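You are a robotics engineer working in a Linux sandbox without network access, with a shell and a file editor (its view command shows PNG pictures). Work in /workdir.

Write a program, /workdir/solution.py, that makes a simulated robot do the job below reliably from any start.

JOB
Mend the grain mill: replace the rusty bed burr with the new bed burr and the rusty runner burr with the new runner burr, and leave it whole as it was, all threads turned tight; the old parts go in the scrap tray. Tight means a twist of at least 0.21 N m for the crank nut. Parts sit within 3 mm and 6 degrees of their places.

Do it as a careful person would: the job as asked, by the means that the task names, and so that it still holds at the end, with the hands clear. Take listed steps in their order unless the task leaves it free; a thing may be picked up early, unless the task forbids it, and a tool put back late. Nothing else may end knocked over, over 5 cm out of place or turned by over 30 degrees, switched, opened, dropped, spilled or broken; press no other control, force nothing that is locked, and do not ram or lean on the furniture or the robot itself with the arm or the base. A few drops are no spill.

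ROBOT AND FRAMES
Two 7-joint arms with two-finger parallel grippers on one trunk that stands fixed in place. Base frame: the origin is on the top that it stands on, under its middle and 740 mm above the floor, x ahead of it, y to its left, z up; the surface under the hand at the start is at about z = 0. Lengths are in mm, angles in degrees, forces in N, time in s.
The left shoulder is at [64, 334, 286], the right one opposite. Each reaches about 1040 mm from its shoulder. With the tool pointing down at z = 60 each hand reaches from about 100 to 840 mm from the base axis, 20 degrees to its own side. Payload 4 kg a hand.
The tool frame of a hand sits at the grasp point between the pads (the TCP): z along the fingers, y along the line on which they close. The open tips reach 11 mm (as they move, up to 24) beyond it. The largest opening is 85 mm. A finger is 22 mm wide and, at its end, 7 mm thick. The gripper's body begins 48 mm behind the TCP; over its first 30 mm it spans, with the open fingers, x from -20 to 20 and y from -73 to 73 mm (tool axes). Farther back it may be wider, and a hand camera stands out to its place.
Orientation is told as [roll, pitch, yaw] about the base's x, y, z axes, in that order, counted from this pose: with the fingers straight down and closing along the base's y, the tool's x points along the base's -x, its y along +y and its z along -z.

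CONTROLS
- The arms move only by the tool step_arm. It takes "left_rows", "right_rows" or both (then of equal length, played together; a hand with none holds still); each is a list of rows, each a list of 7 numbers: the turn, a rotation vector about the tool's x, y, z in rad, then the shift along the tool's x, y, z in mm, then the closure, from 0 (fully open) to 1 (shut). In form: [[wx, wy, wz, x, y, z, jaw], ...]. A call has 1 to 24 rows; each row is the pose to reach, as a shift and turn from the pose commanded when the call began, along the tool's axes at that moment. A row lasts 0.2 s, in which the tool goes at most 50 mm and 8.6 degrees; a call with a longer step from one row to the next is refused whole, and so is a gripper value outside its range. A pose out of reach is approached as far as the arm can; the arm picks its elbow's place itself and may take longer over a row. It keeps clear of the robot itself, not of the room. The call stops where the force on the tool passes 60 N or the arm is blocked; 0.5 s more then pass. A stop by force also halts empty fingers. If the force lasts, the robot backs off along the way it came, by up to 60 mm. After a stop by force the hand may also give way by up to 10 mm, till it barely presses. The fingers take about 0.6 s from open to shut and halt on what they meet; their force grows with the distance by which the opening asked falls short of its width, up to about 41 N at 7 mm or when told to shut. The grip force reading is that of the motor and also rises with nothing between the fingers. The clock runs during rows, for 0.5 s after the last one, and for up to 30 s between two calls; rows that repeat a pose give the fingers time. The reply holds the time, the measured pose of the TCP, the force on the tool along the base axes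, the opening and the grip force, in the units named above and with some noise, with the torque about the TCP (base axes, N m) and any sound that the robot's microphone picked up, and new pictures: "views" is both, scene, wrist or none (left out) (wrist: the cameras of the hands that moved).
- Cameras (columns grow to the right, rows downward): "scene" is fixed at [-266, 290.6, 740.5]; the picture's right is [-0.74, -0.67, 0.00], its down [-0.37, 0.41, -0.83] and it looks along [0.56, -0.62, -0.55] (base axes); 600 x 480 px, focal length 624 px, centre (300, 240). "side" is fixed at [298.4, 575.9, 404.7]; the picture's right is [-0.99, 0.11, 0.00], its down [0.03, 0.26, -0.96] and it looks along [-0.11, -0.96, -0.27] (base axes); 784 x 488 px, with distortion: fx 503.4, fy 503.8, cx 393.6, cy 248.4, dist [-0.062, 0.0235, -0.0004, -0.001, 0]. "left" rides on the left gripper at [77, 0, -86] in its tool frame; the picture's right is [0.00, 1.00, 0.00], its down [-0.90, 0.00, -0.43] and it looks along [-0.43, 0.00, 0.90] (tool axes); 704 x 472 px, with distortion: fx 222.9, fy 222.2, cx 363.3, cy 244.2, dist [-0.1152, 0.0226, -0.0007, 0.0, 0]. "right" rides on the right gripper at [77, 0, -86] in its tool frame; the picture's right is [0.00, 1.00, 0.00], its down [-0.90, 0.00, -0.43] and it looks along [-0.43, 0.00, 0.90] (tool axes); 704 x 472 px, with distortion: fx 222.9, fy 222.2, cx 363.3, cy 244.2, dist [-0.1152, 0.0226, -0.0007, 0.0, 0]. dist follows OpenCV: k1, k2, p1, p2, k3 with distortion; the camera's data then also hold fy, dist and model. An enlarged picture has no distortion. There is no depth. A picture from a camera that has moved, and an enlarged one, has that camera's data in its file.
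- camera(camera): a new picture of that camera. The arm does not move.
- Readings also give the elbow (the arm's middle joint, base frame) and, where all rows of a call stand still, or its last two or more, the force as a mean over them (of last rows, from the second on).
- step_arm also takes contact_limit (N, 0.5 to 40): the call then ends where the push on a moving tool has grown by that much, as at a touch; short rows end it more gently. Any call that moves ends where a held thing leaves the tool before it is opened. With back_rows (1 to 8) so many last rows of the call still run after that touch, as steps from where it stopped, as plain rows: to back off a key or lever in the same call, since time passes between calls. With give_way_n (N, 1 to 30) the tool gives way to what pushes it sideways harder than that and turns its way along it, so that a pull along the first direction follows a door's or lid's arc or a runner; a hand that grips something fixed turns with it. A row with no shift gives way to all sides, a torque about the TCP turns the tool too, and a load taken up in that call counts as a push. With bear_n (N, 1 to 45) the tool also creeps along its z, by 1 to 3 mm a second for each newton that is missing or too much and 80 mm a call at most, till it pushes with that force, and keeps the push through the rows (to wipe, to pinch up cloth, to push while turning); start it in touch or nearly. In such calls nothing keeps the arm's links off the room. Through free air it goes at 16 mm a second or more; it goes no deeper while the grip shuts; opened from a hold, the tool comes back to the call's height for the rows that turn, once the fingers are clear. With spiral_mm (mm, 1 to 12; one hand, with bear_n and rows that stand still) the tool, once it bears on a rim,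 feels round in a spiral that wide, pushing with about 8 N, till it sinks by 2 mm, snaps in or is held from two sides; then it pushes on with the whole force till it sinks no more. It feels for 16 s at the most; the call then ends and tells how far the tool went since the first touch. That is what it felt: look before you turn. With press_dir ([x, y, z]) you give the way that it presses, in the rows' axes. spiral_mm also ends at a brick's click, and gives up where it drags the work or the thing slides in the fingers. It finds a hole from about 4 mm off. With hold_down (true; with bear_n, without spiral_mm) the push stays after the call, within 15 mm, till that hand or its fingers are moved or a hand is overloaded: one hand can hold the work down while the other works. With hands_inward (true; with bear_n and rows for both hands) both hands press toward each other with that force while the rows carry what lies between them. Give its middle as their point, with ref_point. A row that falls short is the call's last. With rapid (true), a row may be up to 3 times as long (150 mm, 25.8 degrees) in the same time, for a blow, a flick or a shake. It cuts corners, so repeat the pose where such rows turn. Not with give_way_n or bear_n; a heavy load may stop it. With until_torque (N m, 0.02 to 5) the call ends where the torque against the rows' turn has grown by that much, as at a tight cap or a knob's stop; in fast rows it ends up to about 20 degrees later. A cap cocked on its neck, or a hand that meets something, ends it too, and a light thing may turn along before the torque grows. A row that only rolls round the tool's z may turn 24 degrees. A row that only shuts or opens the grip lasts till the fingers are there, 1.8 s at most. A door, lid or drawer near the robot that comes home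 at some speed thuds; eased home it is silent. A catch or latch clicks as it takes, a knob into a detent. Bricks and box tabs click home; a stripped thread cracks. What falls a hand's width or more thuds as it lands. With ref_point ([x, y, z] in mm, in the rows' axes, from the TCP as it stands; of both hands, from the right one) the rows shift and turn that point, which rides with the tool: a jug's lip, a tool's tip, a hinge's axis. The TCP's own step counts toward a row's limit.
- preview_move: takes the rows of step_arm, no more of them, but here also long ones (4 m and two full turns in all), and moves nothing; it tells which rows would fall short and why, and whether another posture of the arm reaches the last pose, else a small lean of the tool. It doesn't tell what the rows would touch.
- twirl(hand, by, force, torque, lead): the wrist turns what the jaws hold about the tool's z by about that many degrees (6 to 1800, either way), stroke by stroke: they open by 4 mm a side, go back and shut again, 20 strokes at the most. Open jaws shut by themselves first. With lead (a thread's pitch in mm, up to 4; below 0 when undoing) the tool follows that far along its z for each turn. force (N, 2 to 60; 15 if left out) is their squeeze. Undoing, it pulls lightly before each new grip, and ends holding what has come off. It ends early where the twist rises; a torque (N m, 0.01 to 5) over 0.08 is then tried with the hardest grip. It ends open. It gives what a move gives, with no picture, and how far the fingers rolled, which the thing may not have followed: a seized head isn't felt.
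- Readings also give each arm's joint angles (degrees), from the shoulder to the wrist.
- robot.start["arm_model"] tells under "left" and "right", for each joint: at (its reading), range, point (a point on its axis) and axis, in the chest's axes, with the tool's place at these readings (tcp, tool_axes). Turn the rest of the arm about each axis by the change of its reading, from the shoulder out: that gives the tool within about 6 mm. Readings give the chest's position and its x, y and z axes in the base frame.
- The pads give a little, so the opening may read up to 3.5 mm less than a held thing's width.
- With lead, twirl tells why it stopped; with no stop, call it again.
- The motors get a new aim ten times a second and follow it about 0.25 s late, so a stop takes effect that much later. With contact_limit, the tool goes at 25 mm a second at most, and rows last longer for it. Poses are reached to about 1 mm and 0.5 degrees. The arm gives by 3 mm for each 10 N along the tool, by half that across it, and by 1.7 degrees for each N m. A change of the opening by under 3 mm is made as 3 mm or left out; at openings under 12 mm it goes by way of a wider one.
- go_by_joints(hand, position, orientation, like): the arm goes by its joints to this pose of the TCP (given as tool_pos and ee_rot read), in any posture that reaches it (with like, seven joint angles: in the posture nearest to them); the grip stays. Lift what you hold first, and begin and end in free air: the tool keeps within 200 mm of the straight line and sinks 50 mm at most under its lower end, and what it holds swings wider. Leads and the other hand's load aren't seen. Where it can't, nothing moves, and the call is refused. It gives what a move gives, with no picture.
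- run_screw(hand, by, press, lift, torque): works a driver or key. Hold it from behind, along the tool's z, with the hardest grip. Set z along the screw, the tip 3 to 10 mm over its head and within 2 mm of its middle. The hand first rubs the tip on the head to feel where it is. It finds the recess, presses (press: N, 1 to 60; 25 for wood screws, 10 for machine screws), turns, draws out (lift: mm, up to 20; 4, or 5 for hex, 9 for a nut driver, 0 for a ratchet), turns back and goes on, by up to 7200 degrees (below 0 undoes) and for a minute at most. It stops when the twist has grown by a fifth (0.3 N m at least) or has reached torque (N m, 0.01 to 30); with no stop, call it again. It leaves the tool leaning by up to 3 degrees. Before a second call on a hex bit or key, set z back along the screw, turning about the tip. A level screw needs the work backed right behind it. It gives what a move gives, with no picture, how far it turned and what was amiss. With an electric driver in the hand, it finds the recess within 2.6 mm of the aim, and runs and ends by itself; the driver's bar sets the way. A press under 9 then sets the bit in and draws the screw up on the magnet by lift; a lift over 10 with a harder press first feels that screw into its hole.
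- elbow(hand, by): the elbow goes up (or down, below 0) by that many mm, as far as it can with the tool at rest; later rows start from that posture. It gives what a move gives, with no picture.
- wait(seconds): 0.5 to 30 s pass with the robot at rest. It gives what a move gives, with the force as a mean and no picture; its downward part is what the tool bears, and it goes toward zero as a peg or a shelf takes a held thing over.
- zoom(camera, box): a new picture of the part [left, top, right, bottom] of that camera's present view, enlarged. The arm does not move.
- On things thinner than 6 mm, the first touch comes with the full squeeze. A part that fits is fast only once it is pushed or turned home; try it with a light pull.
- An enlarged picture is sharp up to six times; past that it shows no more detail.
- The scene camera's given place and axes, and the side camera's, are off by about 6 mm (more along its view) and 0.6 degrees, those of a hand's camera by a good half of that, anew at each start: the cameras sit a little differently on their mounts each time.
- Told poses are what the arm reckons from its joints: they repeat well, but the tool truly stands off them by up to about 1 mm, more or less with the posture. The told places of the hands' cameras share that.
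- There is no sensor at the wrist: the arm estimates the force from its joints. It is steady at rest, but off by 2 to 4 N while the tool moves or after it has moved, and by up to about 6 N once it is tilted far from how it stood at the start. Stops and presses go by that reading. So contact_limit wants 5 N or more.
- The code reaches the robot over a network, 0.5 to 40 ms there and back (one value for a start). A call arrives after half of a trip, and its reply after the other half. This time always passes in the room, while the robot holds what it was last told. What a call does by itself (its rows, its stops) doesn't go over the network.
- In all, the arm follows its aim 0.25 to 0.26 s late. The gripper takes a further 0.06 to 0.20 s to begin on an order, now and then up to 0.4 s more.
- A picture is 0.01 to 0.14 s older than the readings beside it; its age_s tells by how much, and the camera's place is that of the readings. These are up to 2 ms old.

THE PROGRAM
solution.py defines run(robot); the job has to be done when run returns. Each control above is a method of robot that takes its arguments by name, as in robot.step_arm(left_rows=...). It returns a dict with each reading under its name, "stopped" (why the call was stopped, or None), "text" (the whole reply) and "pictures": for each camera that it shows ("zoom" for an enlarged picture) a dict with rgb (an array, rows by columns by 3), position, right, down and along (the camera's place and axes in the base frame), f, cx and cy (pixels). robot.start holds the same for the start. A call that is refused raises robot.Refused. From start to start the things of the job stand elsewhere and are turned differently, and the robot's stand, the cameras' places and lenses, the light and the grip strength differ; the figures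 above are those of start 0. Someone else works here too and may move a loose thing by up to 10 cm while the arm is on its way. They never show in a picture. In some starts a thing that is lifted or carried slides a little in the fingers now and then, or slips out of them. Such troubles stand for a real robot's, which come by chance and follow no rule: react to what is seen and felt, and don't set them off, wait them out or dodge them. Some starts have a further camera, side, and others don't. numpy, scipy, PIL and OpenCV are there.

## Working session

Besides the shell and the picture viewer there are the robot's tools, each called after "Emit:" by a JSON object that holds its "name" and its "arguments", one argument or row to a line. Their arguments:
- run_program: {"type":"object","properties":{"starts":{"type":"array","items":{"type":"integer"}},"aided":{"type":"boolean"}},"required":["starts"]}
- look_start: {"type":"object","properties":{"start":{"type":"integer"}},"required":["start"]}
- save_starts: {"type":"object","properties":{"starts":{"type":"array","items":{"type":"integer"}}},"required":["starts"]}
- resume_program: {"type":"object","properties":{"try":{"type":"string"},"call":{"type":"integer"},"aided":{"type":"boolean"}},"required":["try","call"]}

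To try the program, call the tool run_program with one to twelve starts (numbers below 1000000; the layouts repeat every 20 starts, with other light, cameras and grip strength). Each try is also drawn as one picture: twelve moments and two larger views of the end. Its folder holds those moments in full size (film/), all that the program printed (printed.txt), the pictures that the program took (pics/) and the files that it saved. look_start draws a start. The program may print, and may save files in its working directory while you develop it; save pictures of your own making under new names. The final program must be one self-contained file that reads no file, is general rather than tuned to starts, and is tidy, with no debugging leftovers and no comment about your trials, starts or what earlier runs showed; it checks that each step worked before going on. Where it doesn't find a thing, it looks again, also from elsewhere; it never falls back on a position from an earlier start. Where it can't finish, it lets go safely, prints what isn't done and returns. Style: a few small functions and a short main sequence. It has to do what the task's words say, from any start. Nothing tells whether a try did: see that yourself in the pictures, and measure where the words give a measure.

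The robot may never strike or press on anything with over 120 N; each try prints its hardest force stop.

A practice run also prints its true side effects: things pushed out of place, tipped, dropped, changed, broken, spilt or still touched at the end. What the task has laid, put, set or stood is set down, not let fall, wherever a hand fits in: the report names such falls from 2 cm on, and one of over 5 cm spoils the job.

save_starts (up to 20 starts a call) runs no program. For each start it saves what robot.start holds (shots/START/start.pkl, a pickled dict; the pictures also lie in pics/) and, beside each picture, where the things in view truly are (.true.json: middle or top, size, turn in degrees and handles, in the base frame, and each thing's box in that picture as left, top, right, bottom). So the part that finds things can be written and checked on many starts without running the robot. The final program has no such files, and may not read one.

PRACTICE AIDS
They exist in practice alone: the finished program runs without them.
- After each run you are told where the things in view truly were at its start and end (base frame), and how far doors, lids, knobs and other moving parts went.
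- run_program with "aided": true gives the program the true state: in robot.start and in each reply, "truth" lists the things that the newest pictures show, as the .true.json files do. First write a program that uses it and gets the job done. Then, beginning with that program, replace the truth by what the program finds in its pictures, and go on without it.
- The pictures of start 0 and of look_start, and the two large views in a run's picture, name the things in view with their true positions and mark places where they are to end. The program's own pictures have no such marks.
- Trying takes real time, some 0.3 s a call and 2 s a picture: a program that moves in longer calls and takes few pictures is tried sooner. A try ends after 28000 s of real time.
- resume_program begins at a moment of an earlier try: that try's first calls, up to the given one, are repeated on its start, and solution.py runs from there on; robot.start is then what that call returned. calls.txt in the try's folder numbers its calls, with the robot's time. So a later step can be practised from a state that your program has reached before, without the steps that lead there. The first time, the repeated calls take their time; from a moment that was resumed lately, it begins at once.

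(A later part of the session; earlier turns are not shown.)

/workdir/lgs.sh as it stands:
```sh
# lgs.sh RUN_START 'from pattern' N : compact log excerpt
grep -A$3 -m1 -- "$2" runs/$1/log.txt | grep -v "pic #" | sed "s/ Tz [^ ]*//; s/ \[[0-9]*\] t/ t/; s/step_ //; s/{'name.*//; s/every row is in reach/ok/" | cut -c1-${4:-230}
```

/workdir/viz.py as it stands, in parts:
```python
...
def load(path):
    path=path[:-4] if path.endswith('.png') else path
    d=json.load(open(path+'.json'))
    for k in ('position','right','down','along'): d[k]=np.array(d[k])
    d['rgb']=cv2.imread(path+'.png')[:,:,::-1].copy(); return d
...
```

```bash
cd /workdir && sh lgs.sh 016_start126 "MISHAP the crank nut slipped" 400 190 | grep -v "^travel\|^  #.*[0-9] *$\|^free\|preview [0-9]* ok" | head -40; grep -B6 -m1 "MISHAP the crank nut slipped" runs/016_start126/log.txt | cut -c1-260; grep -h "nudged" -A14 runs/016_start1{26,33}/log.txt | grep "nudged"; grep -h "FOUND\|WRONG" runs/016_start1{26,33}/log.txt | cut -c1-90
```

```text
MISHAP the crank nut slipped in the fingers
  #520 t927.3 l 2  p [221.1, -179.1, 137.9] r [0.2, -8.9, 99.8] F [1.1, -2.0, 0.7] w 19.4 gf 0.1 q [59, 48, -27, 69, 20, 75, -7]  
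  #521 t928.6 l 2  p [221.1, -179.2, 137.9] r [0.2, -8.9, 99.8] F [1.0, -1.9, 0.7] w 45.2 gf 0.0 q [59, 48, -27, 69, 20, 75, -7]  
  #522 t930.3 l 5  p [220.6, -179.2, 218.5] r [0.2, -8.9, 99.8] F [0.9, -0.5, -0.4] w 45.2 gf 0.1 q [60, 44, -28, 62, 18, 86, -5]  
try 47.0 [-72. 492. 250.   0.   0.   0.]
  #525 t931.7 l 4  p [208.5, -138.5, 249.9] r [-0.4, 0.2, 107.4] F [0.5, -1.5, 0.1] w 85.1 gf 0.1 q [54, 30, -29, 80, 15, 72, -12]  
try 45.0 [-62. 404. 250.  75.   0.   0.]
  #528 t934.7 l 12  p [248.7, -27.9, 249.7] r [0.0, -0.4, -167.0] F [-0.6, -1.1, -1.6] w 85.1 gf 0.0 q [54, 16, -10, 97, 2, 65, -77]  
likely crank nut 0.88 [ 235. -218.   12.] TRUE (232.0 -217.0 7.5 y-168 l90)
try 47.0 [-72. 535. 250.   0.   0.   0.]
  #531 t938.9 l 12  p [221.8, -179.6, 248.6] r [0.2, -0.4, 107.6] F [0.4, -0.6, -1.3] w 85.1 gf 0.1 q [57, 36, -27, 70, 16, 77, -11]  
try 45.5 [-63. 446. 250.  76.   0.   0.]
  #534 t942.0 l 12  p [262.7, -67.3, 250.9] r [0.5, 0.2, -167.0] F [-1.1, -1.0, 0.1] w 85.1 gf 0.1 q [56, 21, -8, 90, 3, 67, -79]  
try 44.3 [-81. 453. 250. -36.   0.   0.]
  #537 t946.2 l 18  p [128.2, -117.8, 249.8] r [-0.1, -0.3, 62.2] F [0.5, -0.9, -0.2] w 85.1 gf 0.0 q [54, 28, -41, 87, 19, 71, 18]  
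examined crank nut 0.55 [ 235. -218.   12.] (231.2 -209.6 14.6 y-168.2 l90.0) middle [ 233. -217.   15.] 
FOUND crank nut err 0.9 lean err 0.0 (231.2 -209.6 14.6 y-168.2 l90.0) 
plan crank nut left grips 15 pairs 0
plan crank nut left grips 13 pairs 0
plan crank nut left grips 15 pairs 0
plan crank nut left grips 13 pairs 0
  #539 t972.4 l 22  p [349.2, 471.5, 418.3] r [-0.3, 0.0, -159.6] F [0.4, -0.7, -0.8] w 85.1 gf 0.0 q [-19, 1, 6, 85, 0, 93, 5]  
  #540 t973.7 l 4  p [272.6, 542.3, 450.1] r [0.0, -0.3, -134.8] F [0.1, -0.3, 0.2] w 85.1 gf 0.0 q [-28, -1, 16, 81, 0, 100, 0]  
  #541 t975.0 l go_by 0  p [271.4, 542.4, 449.9] r [0.0, 0.1, -135.0] F [-0.3, -1.3, 0.7] w 85.1 gf 0.0 q [-28, -2, 16, 82, 0, 99, 0]  
plan crank nut right grips 6 pairs 0
plan crank nut right grips 7 pairs 0
plan crank nut right grips 6 pairs 49
try 23.9 [ 31. 208.  31.  71.   0. -13.] [ -5. 309.  31. -13.   0. -13.]
preview 8 right hand would fall short: row 8 (row 8: joint 6, 7 at its end (1 is at the shoulder); short by 79.0 mm and 2.0 degrees; another posture of the arm reaches the last pose)
try 12.7 [  31.  208.   31. -109.    0.   13.] [ 26. 705.  31.  76.   0.  13.]
preview 15 right hand would fall short: row 13, 14, 15 (row 13: joint 7 at its end (1 is at the shoulder); short by 23.0 mm and 78.0 degrees; another posture of the arm reaches the last pose
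try 12.0 [  31.  208.   31. -109.    0.   13.] [  5. 588.  31.  96.   0.  13.]
preview 12 right hand would fall short: row 10, 11, 12 (row 10: joint 7 at its end (1 is at the shoulder); short by 12.0 mm and 37.0 degrees; another posture of the arm reaches the last pose
try 8.9 [  31.  208.   31. -109.    0.   13.] [ 26. 708.  31.  56.   0.  13.]
  #549 t984.0 r 21  p [253.5, -219.2, 107.4] r [12.7, -0.1, 101.8] F [-0.2, 0.8, 0.6] w 45.2 gf 0.1 q [-6, 24, -41, 131, 16, 43, -125]  
sight crank nut 0.51 (235.1 -210.7 14.6 y-168.2 l90.0) TRUE (232.0 -217.0 7.5 y-168 l90)
  #551 t985.0 r 1  p [258.8, -221.0, 107.5] r [12.7, -0.1, 101.8] F [-0.8, 0.8, -0.6] w 45.2 gf 0.1 q [-7, 25, -40, 130, 16, 43, -124]  
  #552 t988.7 r 16 contact_limit=8 p [242.3, -223.8, 30.7] r [12.3, 0.2, 101.7] F [-0.4, 0.7, -0.2] w 45.2 gf 0.1 q [5, 35, -27, 137, 29, 24, -136]  
  #553 t990.0 r 2  p [242.4, -223.7, 31.8] r [12.2, 0.2, 101.7] F [0.1, 0.2, 0.0] w 28.9 gf 36.0 q [5, 35, -27, 137, 29, 25, -136]  
  #554 t990.9 r 2  p [242.5, -223.9, 61.8] r [12.2, 0.2, 101.7] F [0.7, 0.5, -1.5] w 28.9 gf 36.2 q [0, 30, -33, 136, 24, 31, -132]  
  #516 [3910] t924.3 l step_ 2  p [225.7, -207.7, 28.5] r [0.2, -8.9, 99.8] F [0.7, -1.1, 0.9] Tz 0.16 w 28.1 gf 35.4 q [61, 60, -25, 67, 24, 66, -8]  
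  #517 [3914] t925.2 l step_ 2  p [225.1, -208.2, 58.4] r [0.2, -8.9, 99.8] F [0.7, -0.8, -0.2] Tz -0.05 w 28.1 gf 34.8 q [61, 57, -25, 66, 23, 70, -7]  
try 36.2 [-73. 562.  29.  -7.  -9.   0.]
preview 2 every row is in reach
travel room 20 reach 3 via []
  #519 [3918] t926.4 l step_ 3  p [221.1, -179.1, 138.0] r [0.2, -8.8, 99.8] F [1.6, -1.4, 0.4] Tz 0.11 w 19.4 gf 0.1 q [59, 48, -27, 70, 20, 75, -7] stopped in row 3 (left hand): the held thing left the tool; the commanded pose is now the  
MISHAP the crank nut slipped in the fingers
nudged by [ 39. -10.   0.] from (45.5 -205.3 0.0 y-35.2 l0.0)
nudged by [40.  0.  0.] from (237.5 -192.5 0.0 y0.0 l0.0)
nudged by [35. 20.  0.] from (199.9 70.6 0.0 y-78.0 l0.0)
nudged by [40.  0.  0.] from (224.8 -205.4 0.0 y0.0 l0.0)
nudged by [39. 10.  0.] from (105.7 87.9 0.0 y-1.9 l0.0)
nudged by [-40.   0.   0.] from (506.1 360.6 0.0 y60.0 l0.0)
nudged by [-35. -20.   0.] from (535.2 389.5 15.0 y123.8 l90.0)
nudged by [-35. -20.   0.] from (500.4 370.4 0.0 y0.0 l0.0)
nudged by [-35. -20.   0.] from (499.8 369.4 0.0 y-20.0 l0.0)
FOUND new bed burr err 2.1 lean err 0.0 (83.1 -220.6 0.0 y53.4 l0.0) {'name': 'new bed bur
FOUND new runner burr err 1.5 lean err 0.0 (277.5 -182.4 0.0 y-122.3 l0.0) {'name': 'new r
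FOUND new runner burr err 1.3 lean err 0.0 (237.2 93.4 0.0 y-70.5 l0.0) {'name': 'new runn
FOUND crank nut err 1.0 lean err 0.0 (267.9 -203.0 0.0 y0.0 l0.0) {'name': 'crank nut', 'c
FOUND crank nut err 0.9 lean err 0.0 (231.2 -209.6 14.6 y-168.2 l90.0) {'name': 'crank nut
FOUND new bed burr err 1.3 lean err 0.0 (148.7 95.3 0.0 y175.5 l0.0) {'name': 'new bed bur
FOUND crank err 1.0 lean err 0.0 (469.8 379.7 0.0 y41.5 l0.0) {'name': 'mill crank', 'cent
FOUND crank err 2.0 lean err 0.0 (535.2 389.5 15.0 y123.8 l90.0) {'name': 'mill crank', 'c
FOUND crank err 3.2 lean err 0.5 (501.8 375.5 14.8 y105.2 l82.5) {'name': 'mill crank', 'c
FOUND hopper err 2.1 lean err 0.0 (468.1 349.8 0.0 y0.0 l0.0) {'name': 'mill hopper', 'cen
FOUND hopper err 1.5 lean err 0.0 (458.9 404.0 0.0 y0.0 l0.0) {'name': 'mill hopper', 'cen
FOUND hopper err 2.3 lean err 0.0 (467.0 349.1 0.0 y-20.0 l0.0) {'name': 'mill hopper', 'c
```

```bash
cd /workdir && grep -A40 "#554 " runs/016_start126/log.txt | cut -c1-330 | sed "s/ Tz [^ ]*//" | head -24; python3 - <<'EOF'
import cv2,numpy as np,glob,pickle
ims=[]
for d in sorted(glob.glob('runs/01[456]_start*')):
    im=cv2.imread(d+'/bare.png'); s=pickle.load(open(sorted(glob.glob(d+'/state_*.pkl'))[0],'rb')); m=s['mill'][:2,3]
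    P=lambda x,y:(int((x+100)/2.5),int((y+680)/2.5))
    cv2.rectangle(im,P(m[0]-453,m[1]-600),P(m[0]+447,m[1]+600),(0,0,255),2); cv2.putText(im,d[-3:],(10,40),0,1.3,(0,200,0),3)
    ims.append(cv2.resize(im,(138,218),interpolation=cv2.INTER_AREA))
cv2.imwrite('tmp/v1.png',np.vstack([np.hstack(ims[i:i+9]) for i in range(0,36,9)]))
EOF
```

```text
  #554 [4144] t990.9 r step_ 2  p [242.5, -223.9, 61.8] r [12.2, 0.2, 101.7] F [0.7, 0.5, -1.5] w 28.9 gf 36.2 q [0, 30, -33, 136, 24, 31, -132]  
try 10.2 [ 26. 707.  32.  56.   0.  12.]
preview 12 every row is in reach
preview 12 right hand would fall short: row 9 (row 9: joint 4 at its end (1 is at the shoulder); short by 12.0 mm and 3.0 degrees; another posture of the arm reaches the last pose)
preview 12 right hand would fall short: row 9 (row 9: joint 4 at its end (1 is at the shoulder); short by 15.0 mm and 2.0 degrees; another posture of the arm reaches the last pose)
preview 14 right hand would fall short: row 11 (row 11: joint 4 at its end (1 is at the shoulder); short by 15.0 mm and 2.0 degrees; another posture of the arm reaches the last pose)
preview 13 right hand would fall short: row 9, 10 (row 9: joint 4, 6 at its end (1 is at the shoulder); short by 64.0 mm and 14.0 degrees; another posture of the arm reaches the last pose)
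preview 14 right hand would fall short: row 10, 11 (row 10: joint 4, 6 at its end (1 is at the shoulder); short by 91.0 mm and 11.0 degrees; another posture of the arm reaches the last pose)
travel room 20 reach -15 via [332, 342]
  #561 [4190] t1000.6 r step_ 22  p [465.2, -115.4, 336.5] r [12.1, -0.1, -178.4] F [-0.9, -0.1, -0.7] w 28.9 gf 35.8 q [4, 36, -60, 68, 37, 101, -55]  
  #562 [4201] t1003.5 r step_ 22  p [686.5, -26.5, 342.4] r [12.8, 0.4, -101.3] F [1.4, 0.2, -1.5] w 28.9 gf 35.9 q [28, 61, -61, 3, 68, 107, 50]  right hand out of reach, approached as far as the arm can: row 11 (row 11: joint 4 at its end (1 is at the shoulder); short by 11.0 mm and 3.0 degrees)
  #563 [4204] t1004.2 r step_ 1  p [686.9, -26.8, 343.4] r [12.9, 0.6, -101.3] F [1.2, 0.7, -2.1] w 28.9 gf 36.7 q [28, 60, -61, 3, 68, 107, 50]  
MISHAP the right arm refused a move: it found no way there; nothing moved
FAILED tumble crank nut it keeps going wrong
try 15.6 [ 26. 705.  32.  76.   0.  12.]
preview 3 every row is in reach
  #565 [4240] t1013.1 r step_ 2  p [686.8, -26.5, 343.2] r [12.8, 0.6, -101.3] F [1.3, 0.8, -2.3] w 28.9 gf 36.2 q [28, 60, -61, 3, 68, 107, 50]  
  #566 [4256] t1018.0 r step_ 22 contact_limit=6 p [685.8, -27.1, 233.3] r [12.9, 0.5, -101.3] F [1.1, 1.4, -1.2] w 28.9 gf 36.3 q [12, 61, -65, 40, 64, 90, 29]  
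  #567 [4273] t1022.9 r step_ 22 contact_limit=6 p [687.8, -26.9, 125.4] r [12.9, 0.6, -101.3] F [1.6, -0.4, -1.9] w 28.5 gf 43.2 q [9, 67, -62, 52, 67, 78, 22]  
  #568 [4296] t1027.7 r step_ 21 contact_limit=6 p [685.7, -26.0, 19.9] r [12.7, 0.5, -101.4] F [1.2, 0.1, -1.4] w 28.5 gf 43.2 q [9, 74, -58, 57, 71, 69, 16]  
  #569 [4300] t1028.8 r step_ 2  p [685.7, -26.0, 19.9] r [12.7, 0.5, -101.4] F [1.1, -0.1, -0.5] w 45.2 gf 0.0 q [9, 74, -58, 57, 71, 69, 16]  heard: thud, thud
  #570 [4305] t1030.3 r step_ 5  p [685.6, -26.1, 99.8] r [12.7, 0.5, -101.4] F [0.2, 1.1, -0.9] w 45.2 gf 0.0 q [9, 68, -61, 54, 67, 76, 20]  
===== shove crank nut after call 570 t 975.0
FAILED shove crank nut the time is up
```

View /workdir/tmp/v1.png

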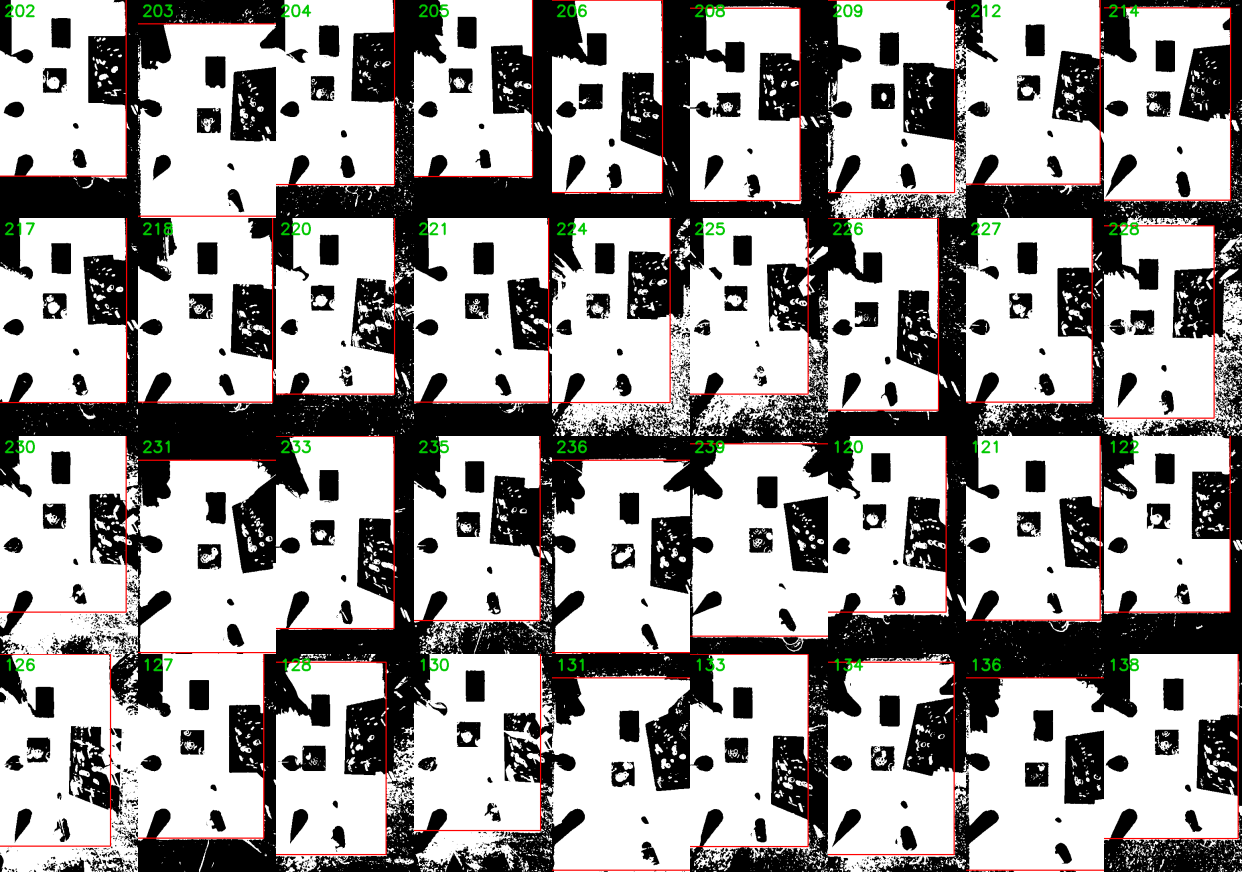

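```bash
cd /workdir
cat t_w.py; ls runs/013*/w*.pkl runs/014*/w*.pkl runs/015*/w*.pkl runs/016*/w*.pkl 2>/dev/null | cut -d/ -f2 | uniq -c | awk '{printf "%s:%s ",$2,$1}'; ls runs/013*/e*.pkl runs/014*/e*.pkl runs/015*/e*.pkl runs/016*/e*.pkl | wc -l
```

```text
import sys,pickle,glob,cv2,numpy as np
d=sys.argv[1]; ims=[]
for n in sys.argv[2:]:
    if n[0]=='w':
        w=pickle.load(open(f'runs/{d}/{n}.pkl','rb')); im=w['picture']['rgb'][:,:,::-1].copy()
    else: im=cv2.imread(f'runs/{d}/{n}.jpg')
    ims.append(cv2.resize(im,(704,int(im.shape[0]*704/im.shape[1]))))
rows=[]
for i in range(0,len(ims),2):
    r=ims[i:i+2]; h=max(x.shape[0] for x in r); r=[np.pad(x,((0,h-x.shape[0]),(0,0),(0,0))) for x in r]
    if len(r)==1: r.append(r[0]*0)
    rows.append(np.hstack(r))
cv2.imwrite('tmp/a.png',np.vstack(rows))
013_start101:34 013_start103:14 013_start104:8 013_start105:10 013_start106:32 013_start108:24 013_start109:20 013_start111:4 013_start112:10 013_start115:12 013_start117:12 013_start119:4 014_start203:4 014_start204:4 014_start205:2 014_start208:24 014_start214:4 015_start221:2 015_start224:2 015_start231:10 015_start236:4 016_start120:10 016_start121:21 016_start122:18 016_start126:10 016_start127:16 016_start128:8 016_start130:12 016_start131:10 016_start133:14 016_start134:6 016_start136:26 016_start138:8 311
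```

```bash
cd /workdir && ls && wc -l src/*.py && cat src/a_base.py src/a_dev.py src/b_vision.py
```

```text
build.py
calib_test.py
dims.py
ex1.py
ex2.py
ex3.py
ex4.py
ex5.py
ex6.py
f4.sh
lg.py
lgs.sh
lib0.py
lib1.py
mcsum.sh
mockall.sh
mont.py
pics
runs
shots
solution.py
src
start0
stats.py
summ.py
t_cases.py
t_cast.py
t_cast2.py
t_cast3.py
t_cast4.py
t_coarse.py
t_dims.py
t_elist.py
t_exam.py
t_face.py
t_fail.py
t_fail2.py
t_fail3.py
t_fail4.py
t_feat.py
t_feat2.py
t_fit.py
t_free.py
t_hold.py
t_mc.py
t_mock.py
t_mockdrop.py
t_moved.py
t_pl2.py
t_plot.py
t_sight.py
t_slide.py
t_survey.py
t_tmp.py
t_tmp2.py
t_tray.py
t_w.py
tl.py
tmp
viz.py
   88 src/a_base.py
   48 src/a_dev.py
   95 src/b_vision.py
  181 src/c_fit.py
  191 src/d_parts.py
  153 src/e_arm.py
  271 src/f_bench.py
  475 src/g_handle.py
  222 src/h_job.py
 1724 total
"""Mend the grain mill: swap both rusty burrs for the new ones and put it together again.

Lengths are in mm and angles in degrees, in the base frame. A pose is a 4 x 4 matrix. A part's
frame lies at the middle of its underside. A hand's heading is the way that its camera stands
out, and its tilt is how far the fingers point that way.
"""
from dataclasses import dataclass, field
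from functools import cached_property, partial
from itertools import product

import cv2
import numpy as np
from scipy.optimize import least_squares
from scipy.spatial import ConvexHull
from scipy.spatial.transform import Rotation

UP = np.array([0.0, 0.0, 1.0])
TIP_Z = 189.0      # top of the spindle
PLATE_Z = 81.0     # top of the mill's box
CELL = 2.5         # of the table maps
GRID_X, GRID_Y = np.meshgrid(np.arange(-100, 760, CELL), np.arange(-680, 680, CELL))


class Failed(Exception):
    """A step went wrong; it may work when it is started anew."""


class Hopeless(Exception):
    """The job cannot be finished."""


# ---------------------------------------------------------------- geometry

def wrap(angle, period=360):
    return (angle + period / 2) % period - period / 2


def unit(heading):
    return np.array([np.cos(np.radians(heading)), np.sin(np.radians(heading)), 0.0 * heading])


def bearing(vector):
    return np.degrees(np.arctan2(vector[1], vector[0]))


def pose(position, yaw=0.0, pitch=0.0, roll=0.0):
    matrix = np.eye(4)
    matrix[:3, :3] = Rotation.from_euler("xyz", [roll, pitch, yaw], degrees=True).as_matrix()
    matrix[:3, 3] = position
    return matrix


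def tool_pose(position, heading, tilt=0.0, roll=0.0):
    return pose(position, heading + 180, tilt, roll) @ np.diag([-1.0, 1.0, -1.0, 1.0])


def tool_angles(tool):
    """Heading, tilt and roll of a tool pose."""
    roll, tilt, yaw = Rotation.from_matrix(tool[:3, :3] * [-1, 1, -1]).as_euler("xyz", degrees=True)
    return yaw + 180, tilt, roll


def shifted(matrix, by):
    return pose(by) @ matrix


def apply(matrix, points):
    return points @ matrix[:3, :3].T + matrix[:3, 3]


def yaw_of(matrix):
    return bearing(matrix[:3, 0])


def lean_of(matrix):
    return np.degrees(np.arccos(np.clip(matrix[2, 2], -1, 1)))


def likeness(tools, tool):
    """1 for the same pose, and little once it is 50 mm or 25 degrees away."""
    cosine = (np.einsum("...ij,ij->...", tools[..., :3, :3], tool[:3, :3]) - 1) / 2
    return np.exp(-((tools - tool)[..., :3, 3] ** 2).sum(-1) / 35 ** 2 - 20 * (1 - cosine))


def gap(a, b):
    """Level distance between two poses."""
    return np.linalg.norm(a[:2, 3] - b[:2, 3])

import time, pickle
_T0 = time.time(); _LOG = open("log.txt", "w"); _TRUTH = {}; _N = [0, 0]; _LAST = [None]; _FREE = []
def LOG(*a): print(*a, file=_LOG, flush=True)
def P(m): return "(%.1f %.1f %.1f y%.1f l%.1f)" % (*m[:3, 3], yaw_of(m), lean_of(m))
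def LOGCALL(arm, control, a):
    r = arm.reading; g = lambda k: r[arm.side + "_" + k]; _N[0] += 1
    opt = " ".join(f"{k}={v}" for k, v in a.items() if k in ("contact_limit", "bear_n", "spiral_mm", "until_torque", "give_way_n"))
    ex = " | ".join(l for l in r["text"].split("\n") if not l.startswith(("left_", "right_", "chest", "t:", "left joints", "right joints", "stopped")))
    n = len(a.get(arm.side + "_rows", []))
    LOG("  #%d [%d] t%.1f" % (_N[0], time.time() - _T0, r["t"]), arm.side[0], control[:5], n, opt, "p", g("tool_pos"), "r", g("ee_rot"), "F", g("contact_force"), "Tz", g("wrist_torque")[2], "w", g("grip_width"), "gf", g("finger_force"), "q", [int(v) for v in g("joint angles")], (r["stopped"] or "")[:90], ex[:300])
def LOGPIC(arm, r):
    _N[0] += 1; _LAST[0] = r.get("truth")
    for t in r.get("truth") or []:
        if t and "centre" in t: _TRUTH[t["name"]] = t
def TRUE(part):
    t = _TRUTH.get({"hopper": "mill hopper", "crank": "mill crank"}.get(part.name, part.name), None)
    if not t: return ""
    c = np.array(t["centre"], float) - [0, 0, part.height / 2]
    if part.name == "crank": c -= 41 * unit(t["yaw"])
    return "TRUE (%.1f %.1f %.1f y%.0f l%.0f)" % (*c, t["yaw"], t["tilt"])
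def SAVE(n, a): cv2.imwrite(n, a.astype(np.uint8) * 255)
def OVER(view, outline, where, text, guess, arm):
    pickle.dump(dict(picture={k: v for k, v in view.picture.items() if k != "rgb"}, mount=arm.mount, guess=guess, found=where, text=text, tool=arm.tool, hold=arm.hold if arm.part else None, truth=_LAST[0]), open("s%03d.pkl" % _N[0], "wb"))
    im = U8(view.picture)["rgb"][:, :, ::-1].copy(); _N[1] += 1
    for u in view.project(apply(where, outline[:, :3])): cv2.circle(im, tuple(int(x) for x in np.round(np.clip(u, -99, 9999) * 16)), 20, (255, 255, 0), -1, cv2.LINE_AA, 4)
    cv2.putText(im, "#%d %s" % (_N[0], text), (5, im.shape[0] - 10), 0, 0.8, (255, 255, 255), 2)
    cv2.imwrite("o%03d.jpg" % _N[0], im)
    LOG("      pic #%d" % _N[0], "mount", np.round(view.position - view.picture["position"], 2).tolist())
def EXTRA(arm):
    for cam in (arm.side, "scene"):
        r = arm.robot.camera(camera=cam); LOGPIC(arm, r)
    LOG("EXTRA #%d" % _N[0], [(n, t["centre"], t["yaw"], t["tilt"]) for n, t in _TRUTH.items() if n.split()[0] in ("mill", "new", "rusty", "crank")])
def STAGE(bench, action, part):
    LOG("=====", action.__name__, part.name, "after call", _N[0], "t", bench.left.reading["t"])
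    state = dict(mill=bench.mill, tray=bench.tray, bare=bench.bare, others=bench.others, mount=bench.left.mount, parts=[(p.pose, p.yaw) for p in bench.parts])
    pickle.dump(state, open("state_%s_%s.pkl" % (action.__name__, part.name.replace(" ", "_")), "wb"))
def EXAMINED(bench, part, point, floor, views, score, found):
    LOG("examined", part.name, "%.2f" % score, np.round(point), P(found) if views else None, "middle", np.round(apply(found, part.height / 2 * UP)) if views else None, _TRUTH.get({"hopper": "mill hopper", "crank": "mill crank"}.get(part.name, part.name)))
    pickle.dump(dict(pictures=[U8(v.picture) for v in views], mount=bench.left.mount, point=point, floor=floor, name=part.name, found=found, score=score, truth=dict(_TRUTH), mill=bench.mill), open("e%03d.pkl" % _N[0], "wb"))
    ims = []
    for v in views:
        im = U8(v.picture)["rgb"][:, :, ::-1].copy()
        for u in v.project(apply(found, part.outline[:, :3])): cv2.circle(im, tuple(int(x) for x in np.round(np.clip(u, -99, 9999) * 16)), 24, (255, 255, 0), -1, cv2.LINE_AA, 4)
        ims.append(cv2.resize(im, (int(im.shape[1] * 400 / im.shape[0]), 400), interpolation=cv2.INTER_AREA))
    if ims: cv2.imwrite("e%03d.jpg" % _N[0], cv2.putText(np.hstack(ims), "#%d %s %.2f" % (_N[0], part.name, score), (5, 390), 0, 0.8, (255, 255, 255), 2))
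def SEARCHED(bench, part, view):
    pickle.dump(dict(picture=U8(view.picture), mount=bench.left.mount, name=part.name, truth=dict(_TRUTH), mill=bench.mill, others=bench.others, tray=bench.tray, parts=[(p.pose, p.missing) for p in bench.parts]), open("w%03d.pkl" % _N[0], "wb"))
def U8(p): return {**p, "rgb": np.clip(p["rgb"] + .5, 0, 255).astype(np.uint8)}
# ---------------------------------------------------------------- pictures

def ramp(value, low, high):
    return np.clip((value - low) / (high - low), 0, 1)


def tint_of(picture):
    """A camera's colour cast: half of how far off the table's wood looks, since its sheen varies too."""
    pixels = np.log(picture["rgb"].reshape(-1, 3) + 6.0)
    warm = pixels[(pixels[:, 0] - pixels[:, 2] > 0.4) & (pixels[:, 0] > 4)]
    cast = np.median(warm - warm[:, 1:2], 0) - [0.36, 0, -0.48] if len(warm) > len(pixels) / 10 else np.zeros(3)
    return np.exp(np.clip(cast - cast.mean(), -0.2, 0.2) / 2)


def colour_maps(rgb):
    """How much each pixel looks like each material, from 0 to 1."""
    red, green, blue = np.log(rgb + 6).transpose(2, 0, 1)
    u, v, light = red - green, green - blue, rgb.max(2)
    grey = ramp(u + v, 0.45, 0.3) * ramp(u, -0.25, -0.15)
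    wood = ramp(u + v, 0.3, 0.45) * ramp(u, 0.66, 0.56) * ramp(v / np.maximum(u, 0.01), 0.7, 0.9)
    wood *= ramp(v / np.maximum(u, 0.01), 3.4, 2.8) * ramp(light, 20, 35)
    return {"wood": wood, "steel": grey * ramp(light, 25, 45), "paper": grey * ramp(light, 110, 150),
            "green": ramp(u, -0.12, -0.25), "black": ramp(light, 60, 35),
            "brass": ramp(v, 0.7, 0.9) * ramp(v - u, 0, 0.15), "rust": ramp(u, 0.55, 0.7) * ramp(light, 40, 60)}


class View:
    """A picture with its camera; mount is that camera's error as a shift and a turn."""

    def __init__(self, picture, mount=np.zeros(6)):
        self.picture, self.rgb, self.colours = picture, picture["rgb"], None
        axes = np.array([picture[key] for key in ("right", "down", "along")], float).T
        self.position = picture["position"] + axes @ mount[:3]
        self.axes = axes @ Rotation.from_rotvec(np.radians(mount[3:])).as_matrix()

    def project(self, points):
        local = (points - self.position) @ self.axes
        flat = local[..., :2] / np.maximum(local[..., 2:], 1e-3)
        if self.picture.get("dist") is not None:
            k1, k2 = self.picture["dist"][:2]
            r2 = np.minimum((flat ** 2).sum(-1, keepdims=True), 9)
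            flat = flat * (1 + k1 * r2 + k2 * r2 ** 2)
        focal = [self.picture["f"], self.picture.get("fy", self.picture["f"])]
        return flat * focal + [self.picture["cx"], self.picture["cy"]]

    def scale(self, point):
        """Pixels to the mm at a point."""
        return self.picture["f"] / ((point - self.position) @ self.axes[:, 2])

    def sample(self, image, pixels):
        return cv2.remap(image, np.clip(pixels, -9, 9999).astype(np.float32), None, cv2.INTER_LINEAR)

    def shows(self, colour, points):
        """How much a 2-D array of points looks like a material."""
        self.colours = self.colours or colour_maps(self.rgb)
        return self.sample(self.colours[colour], self.project(points))

    def plane(self, colour, z):
        return self.shows(colour, np.dstack([GRID_X, GRID_Y, np.full_like(GRID_X, z)]))


def ring(inner, outer):
    return lambda x, y: (np.hypot(x, y) >= inner) & (np.hypot(x, y) <= outer)


def strip(x0, x1, y0, y1):
    return lambda x, y: (x >= x0) & (x <= x1) & (abs(y) >= y0) & (abs(y) <= y1)


def match(views, marks, yaws=(0,), allowed=True, agree=1):
    """Best place on the table for marks (material, height, shape, weight): its score and pose.

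    The score of a place is the mean over the `agree` views that show it best.
    """
    every = np.s_[::2, ::2] if len(yaws) * len(views) > 40 else np.s_[:, :]
    planes = [[view.plane(colour, z)[every].copy() for colour, z, _, _ in marks] for view in views]
    x, y = (grid[every] for grid in np.meshgrid(*[np.arange(-104, 105) * CELL] * 2))
    allowed, best = np.broadcast_to(allowed, GRID_X.shape)[every], (-np.inf, None)
    for yaw in yaws:
        c, s, _ = unit(yaw)
        masks = [shape(c * x + s * y, c * y - s * x) for _, _, shape, _ in marks]
        used = np.maximum(abs(x), abs(y)) <= np.maximum(abs(x), abs(y))[np.any(masks, 0)].max()
        kernels = [mask[used].reshape(used.any(0).sum(), -1) * mark[3] / mask.sum() for mask, mark in zip(masks, marks)]
        scores = [sum(cv2.filter2D(plane, -1, kernel, borderType=cv2.BORDER_CONSTANT)
                      for plane, kernel in zip(maps, kernels)) for maps in planes]
        score = np.where(allowed, np.sort(scores, 0)[-agree:].mean(0), -1)
        at = np.unravel_index(score.argmax(), score.shape)
        if score[at] > best[0]:
            best = (float(score[at]), pose([GRID_X[every][at], GRID_Y[every][at], 0], yaw))
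    return best


def around(place, radius):
    return np.hypot(GRID_X - place[0, 3], GRID_Y - place[1, 3]) < radius
```

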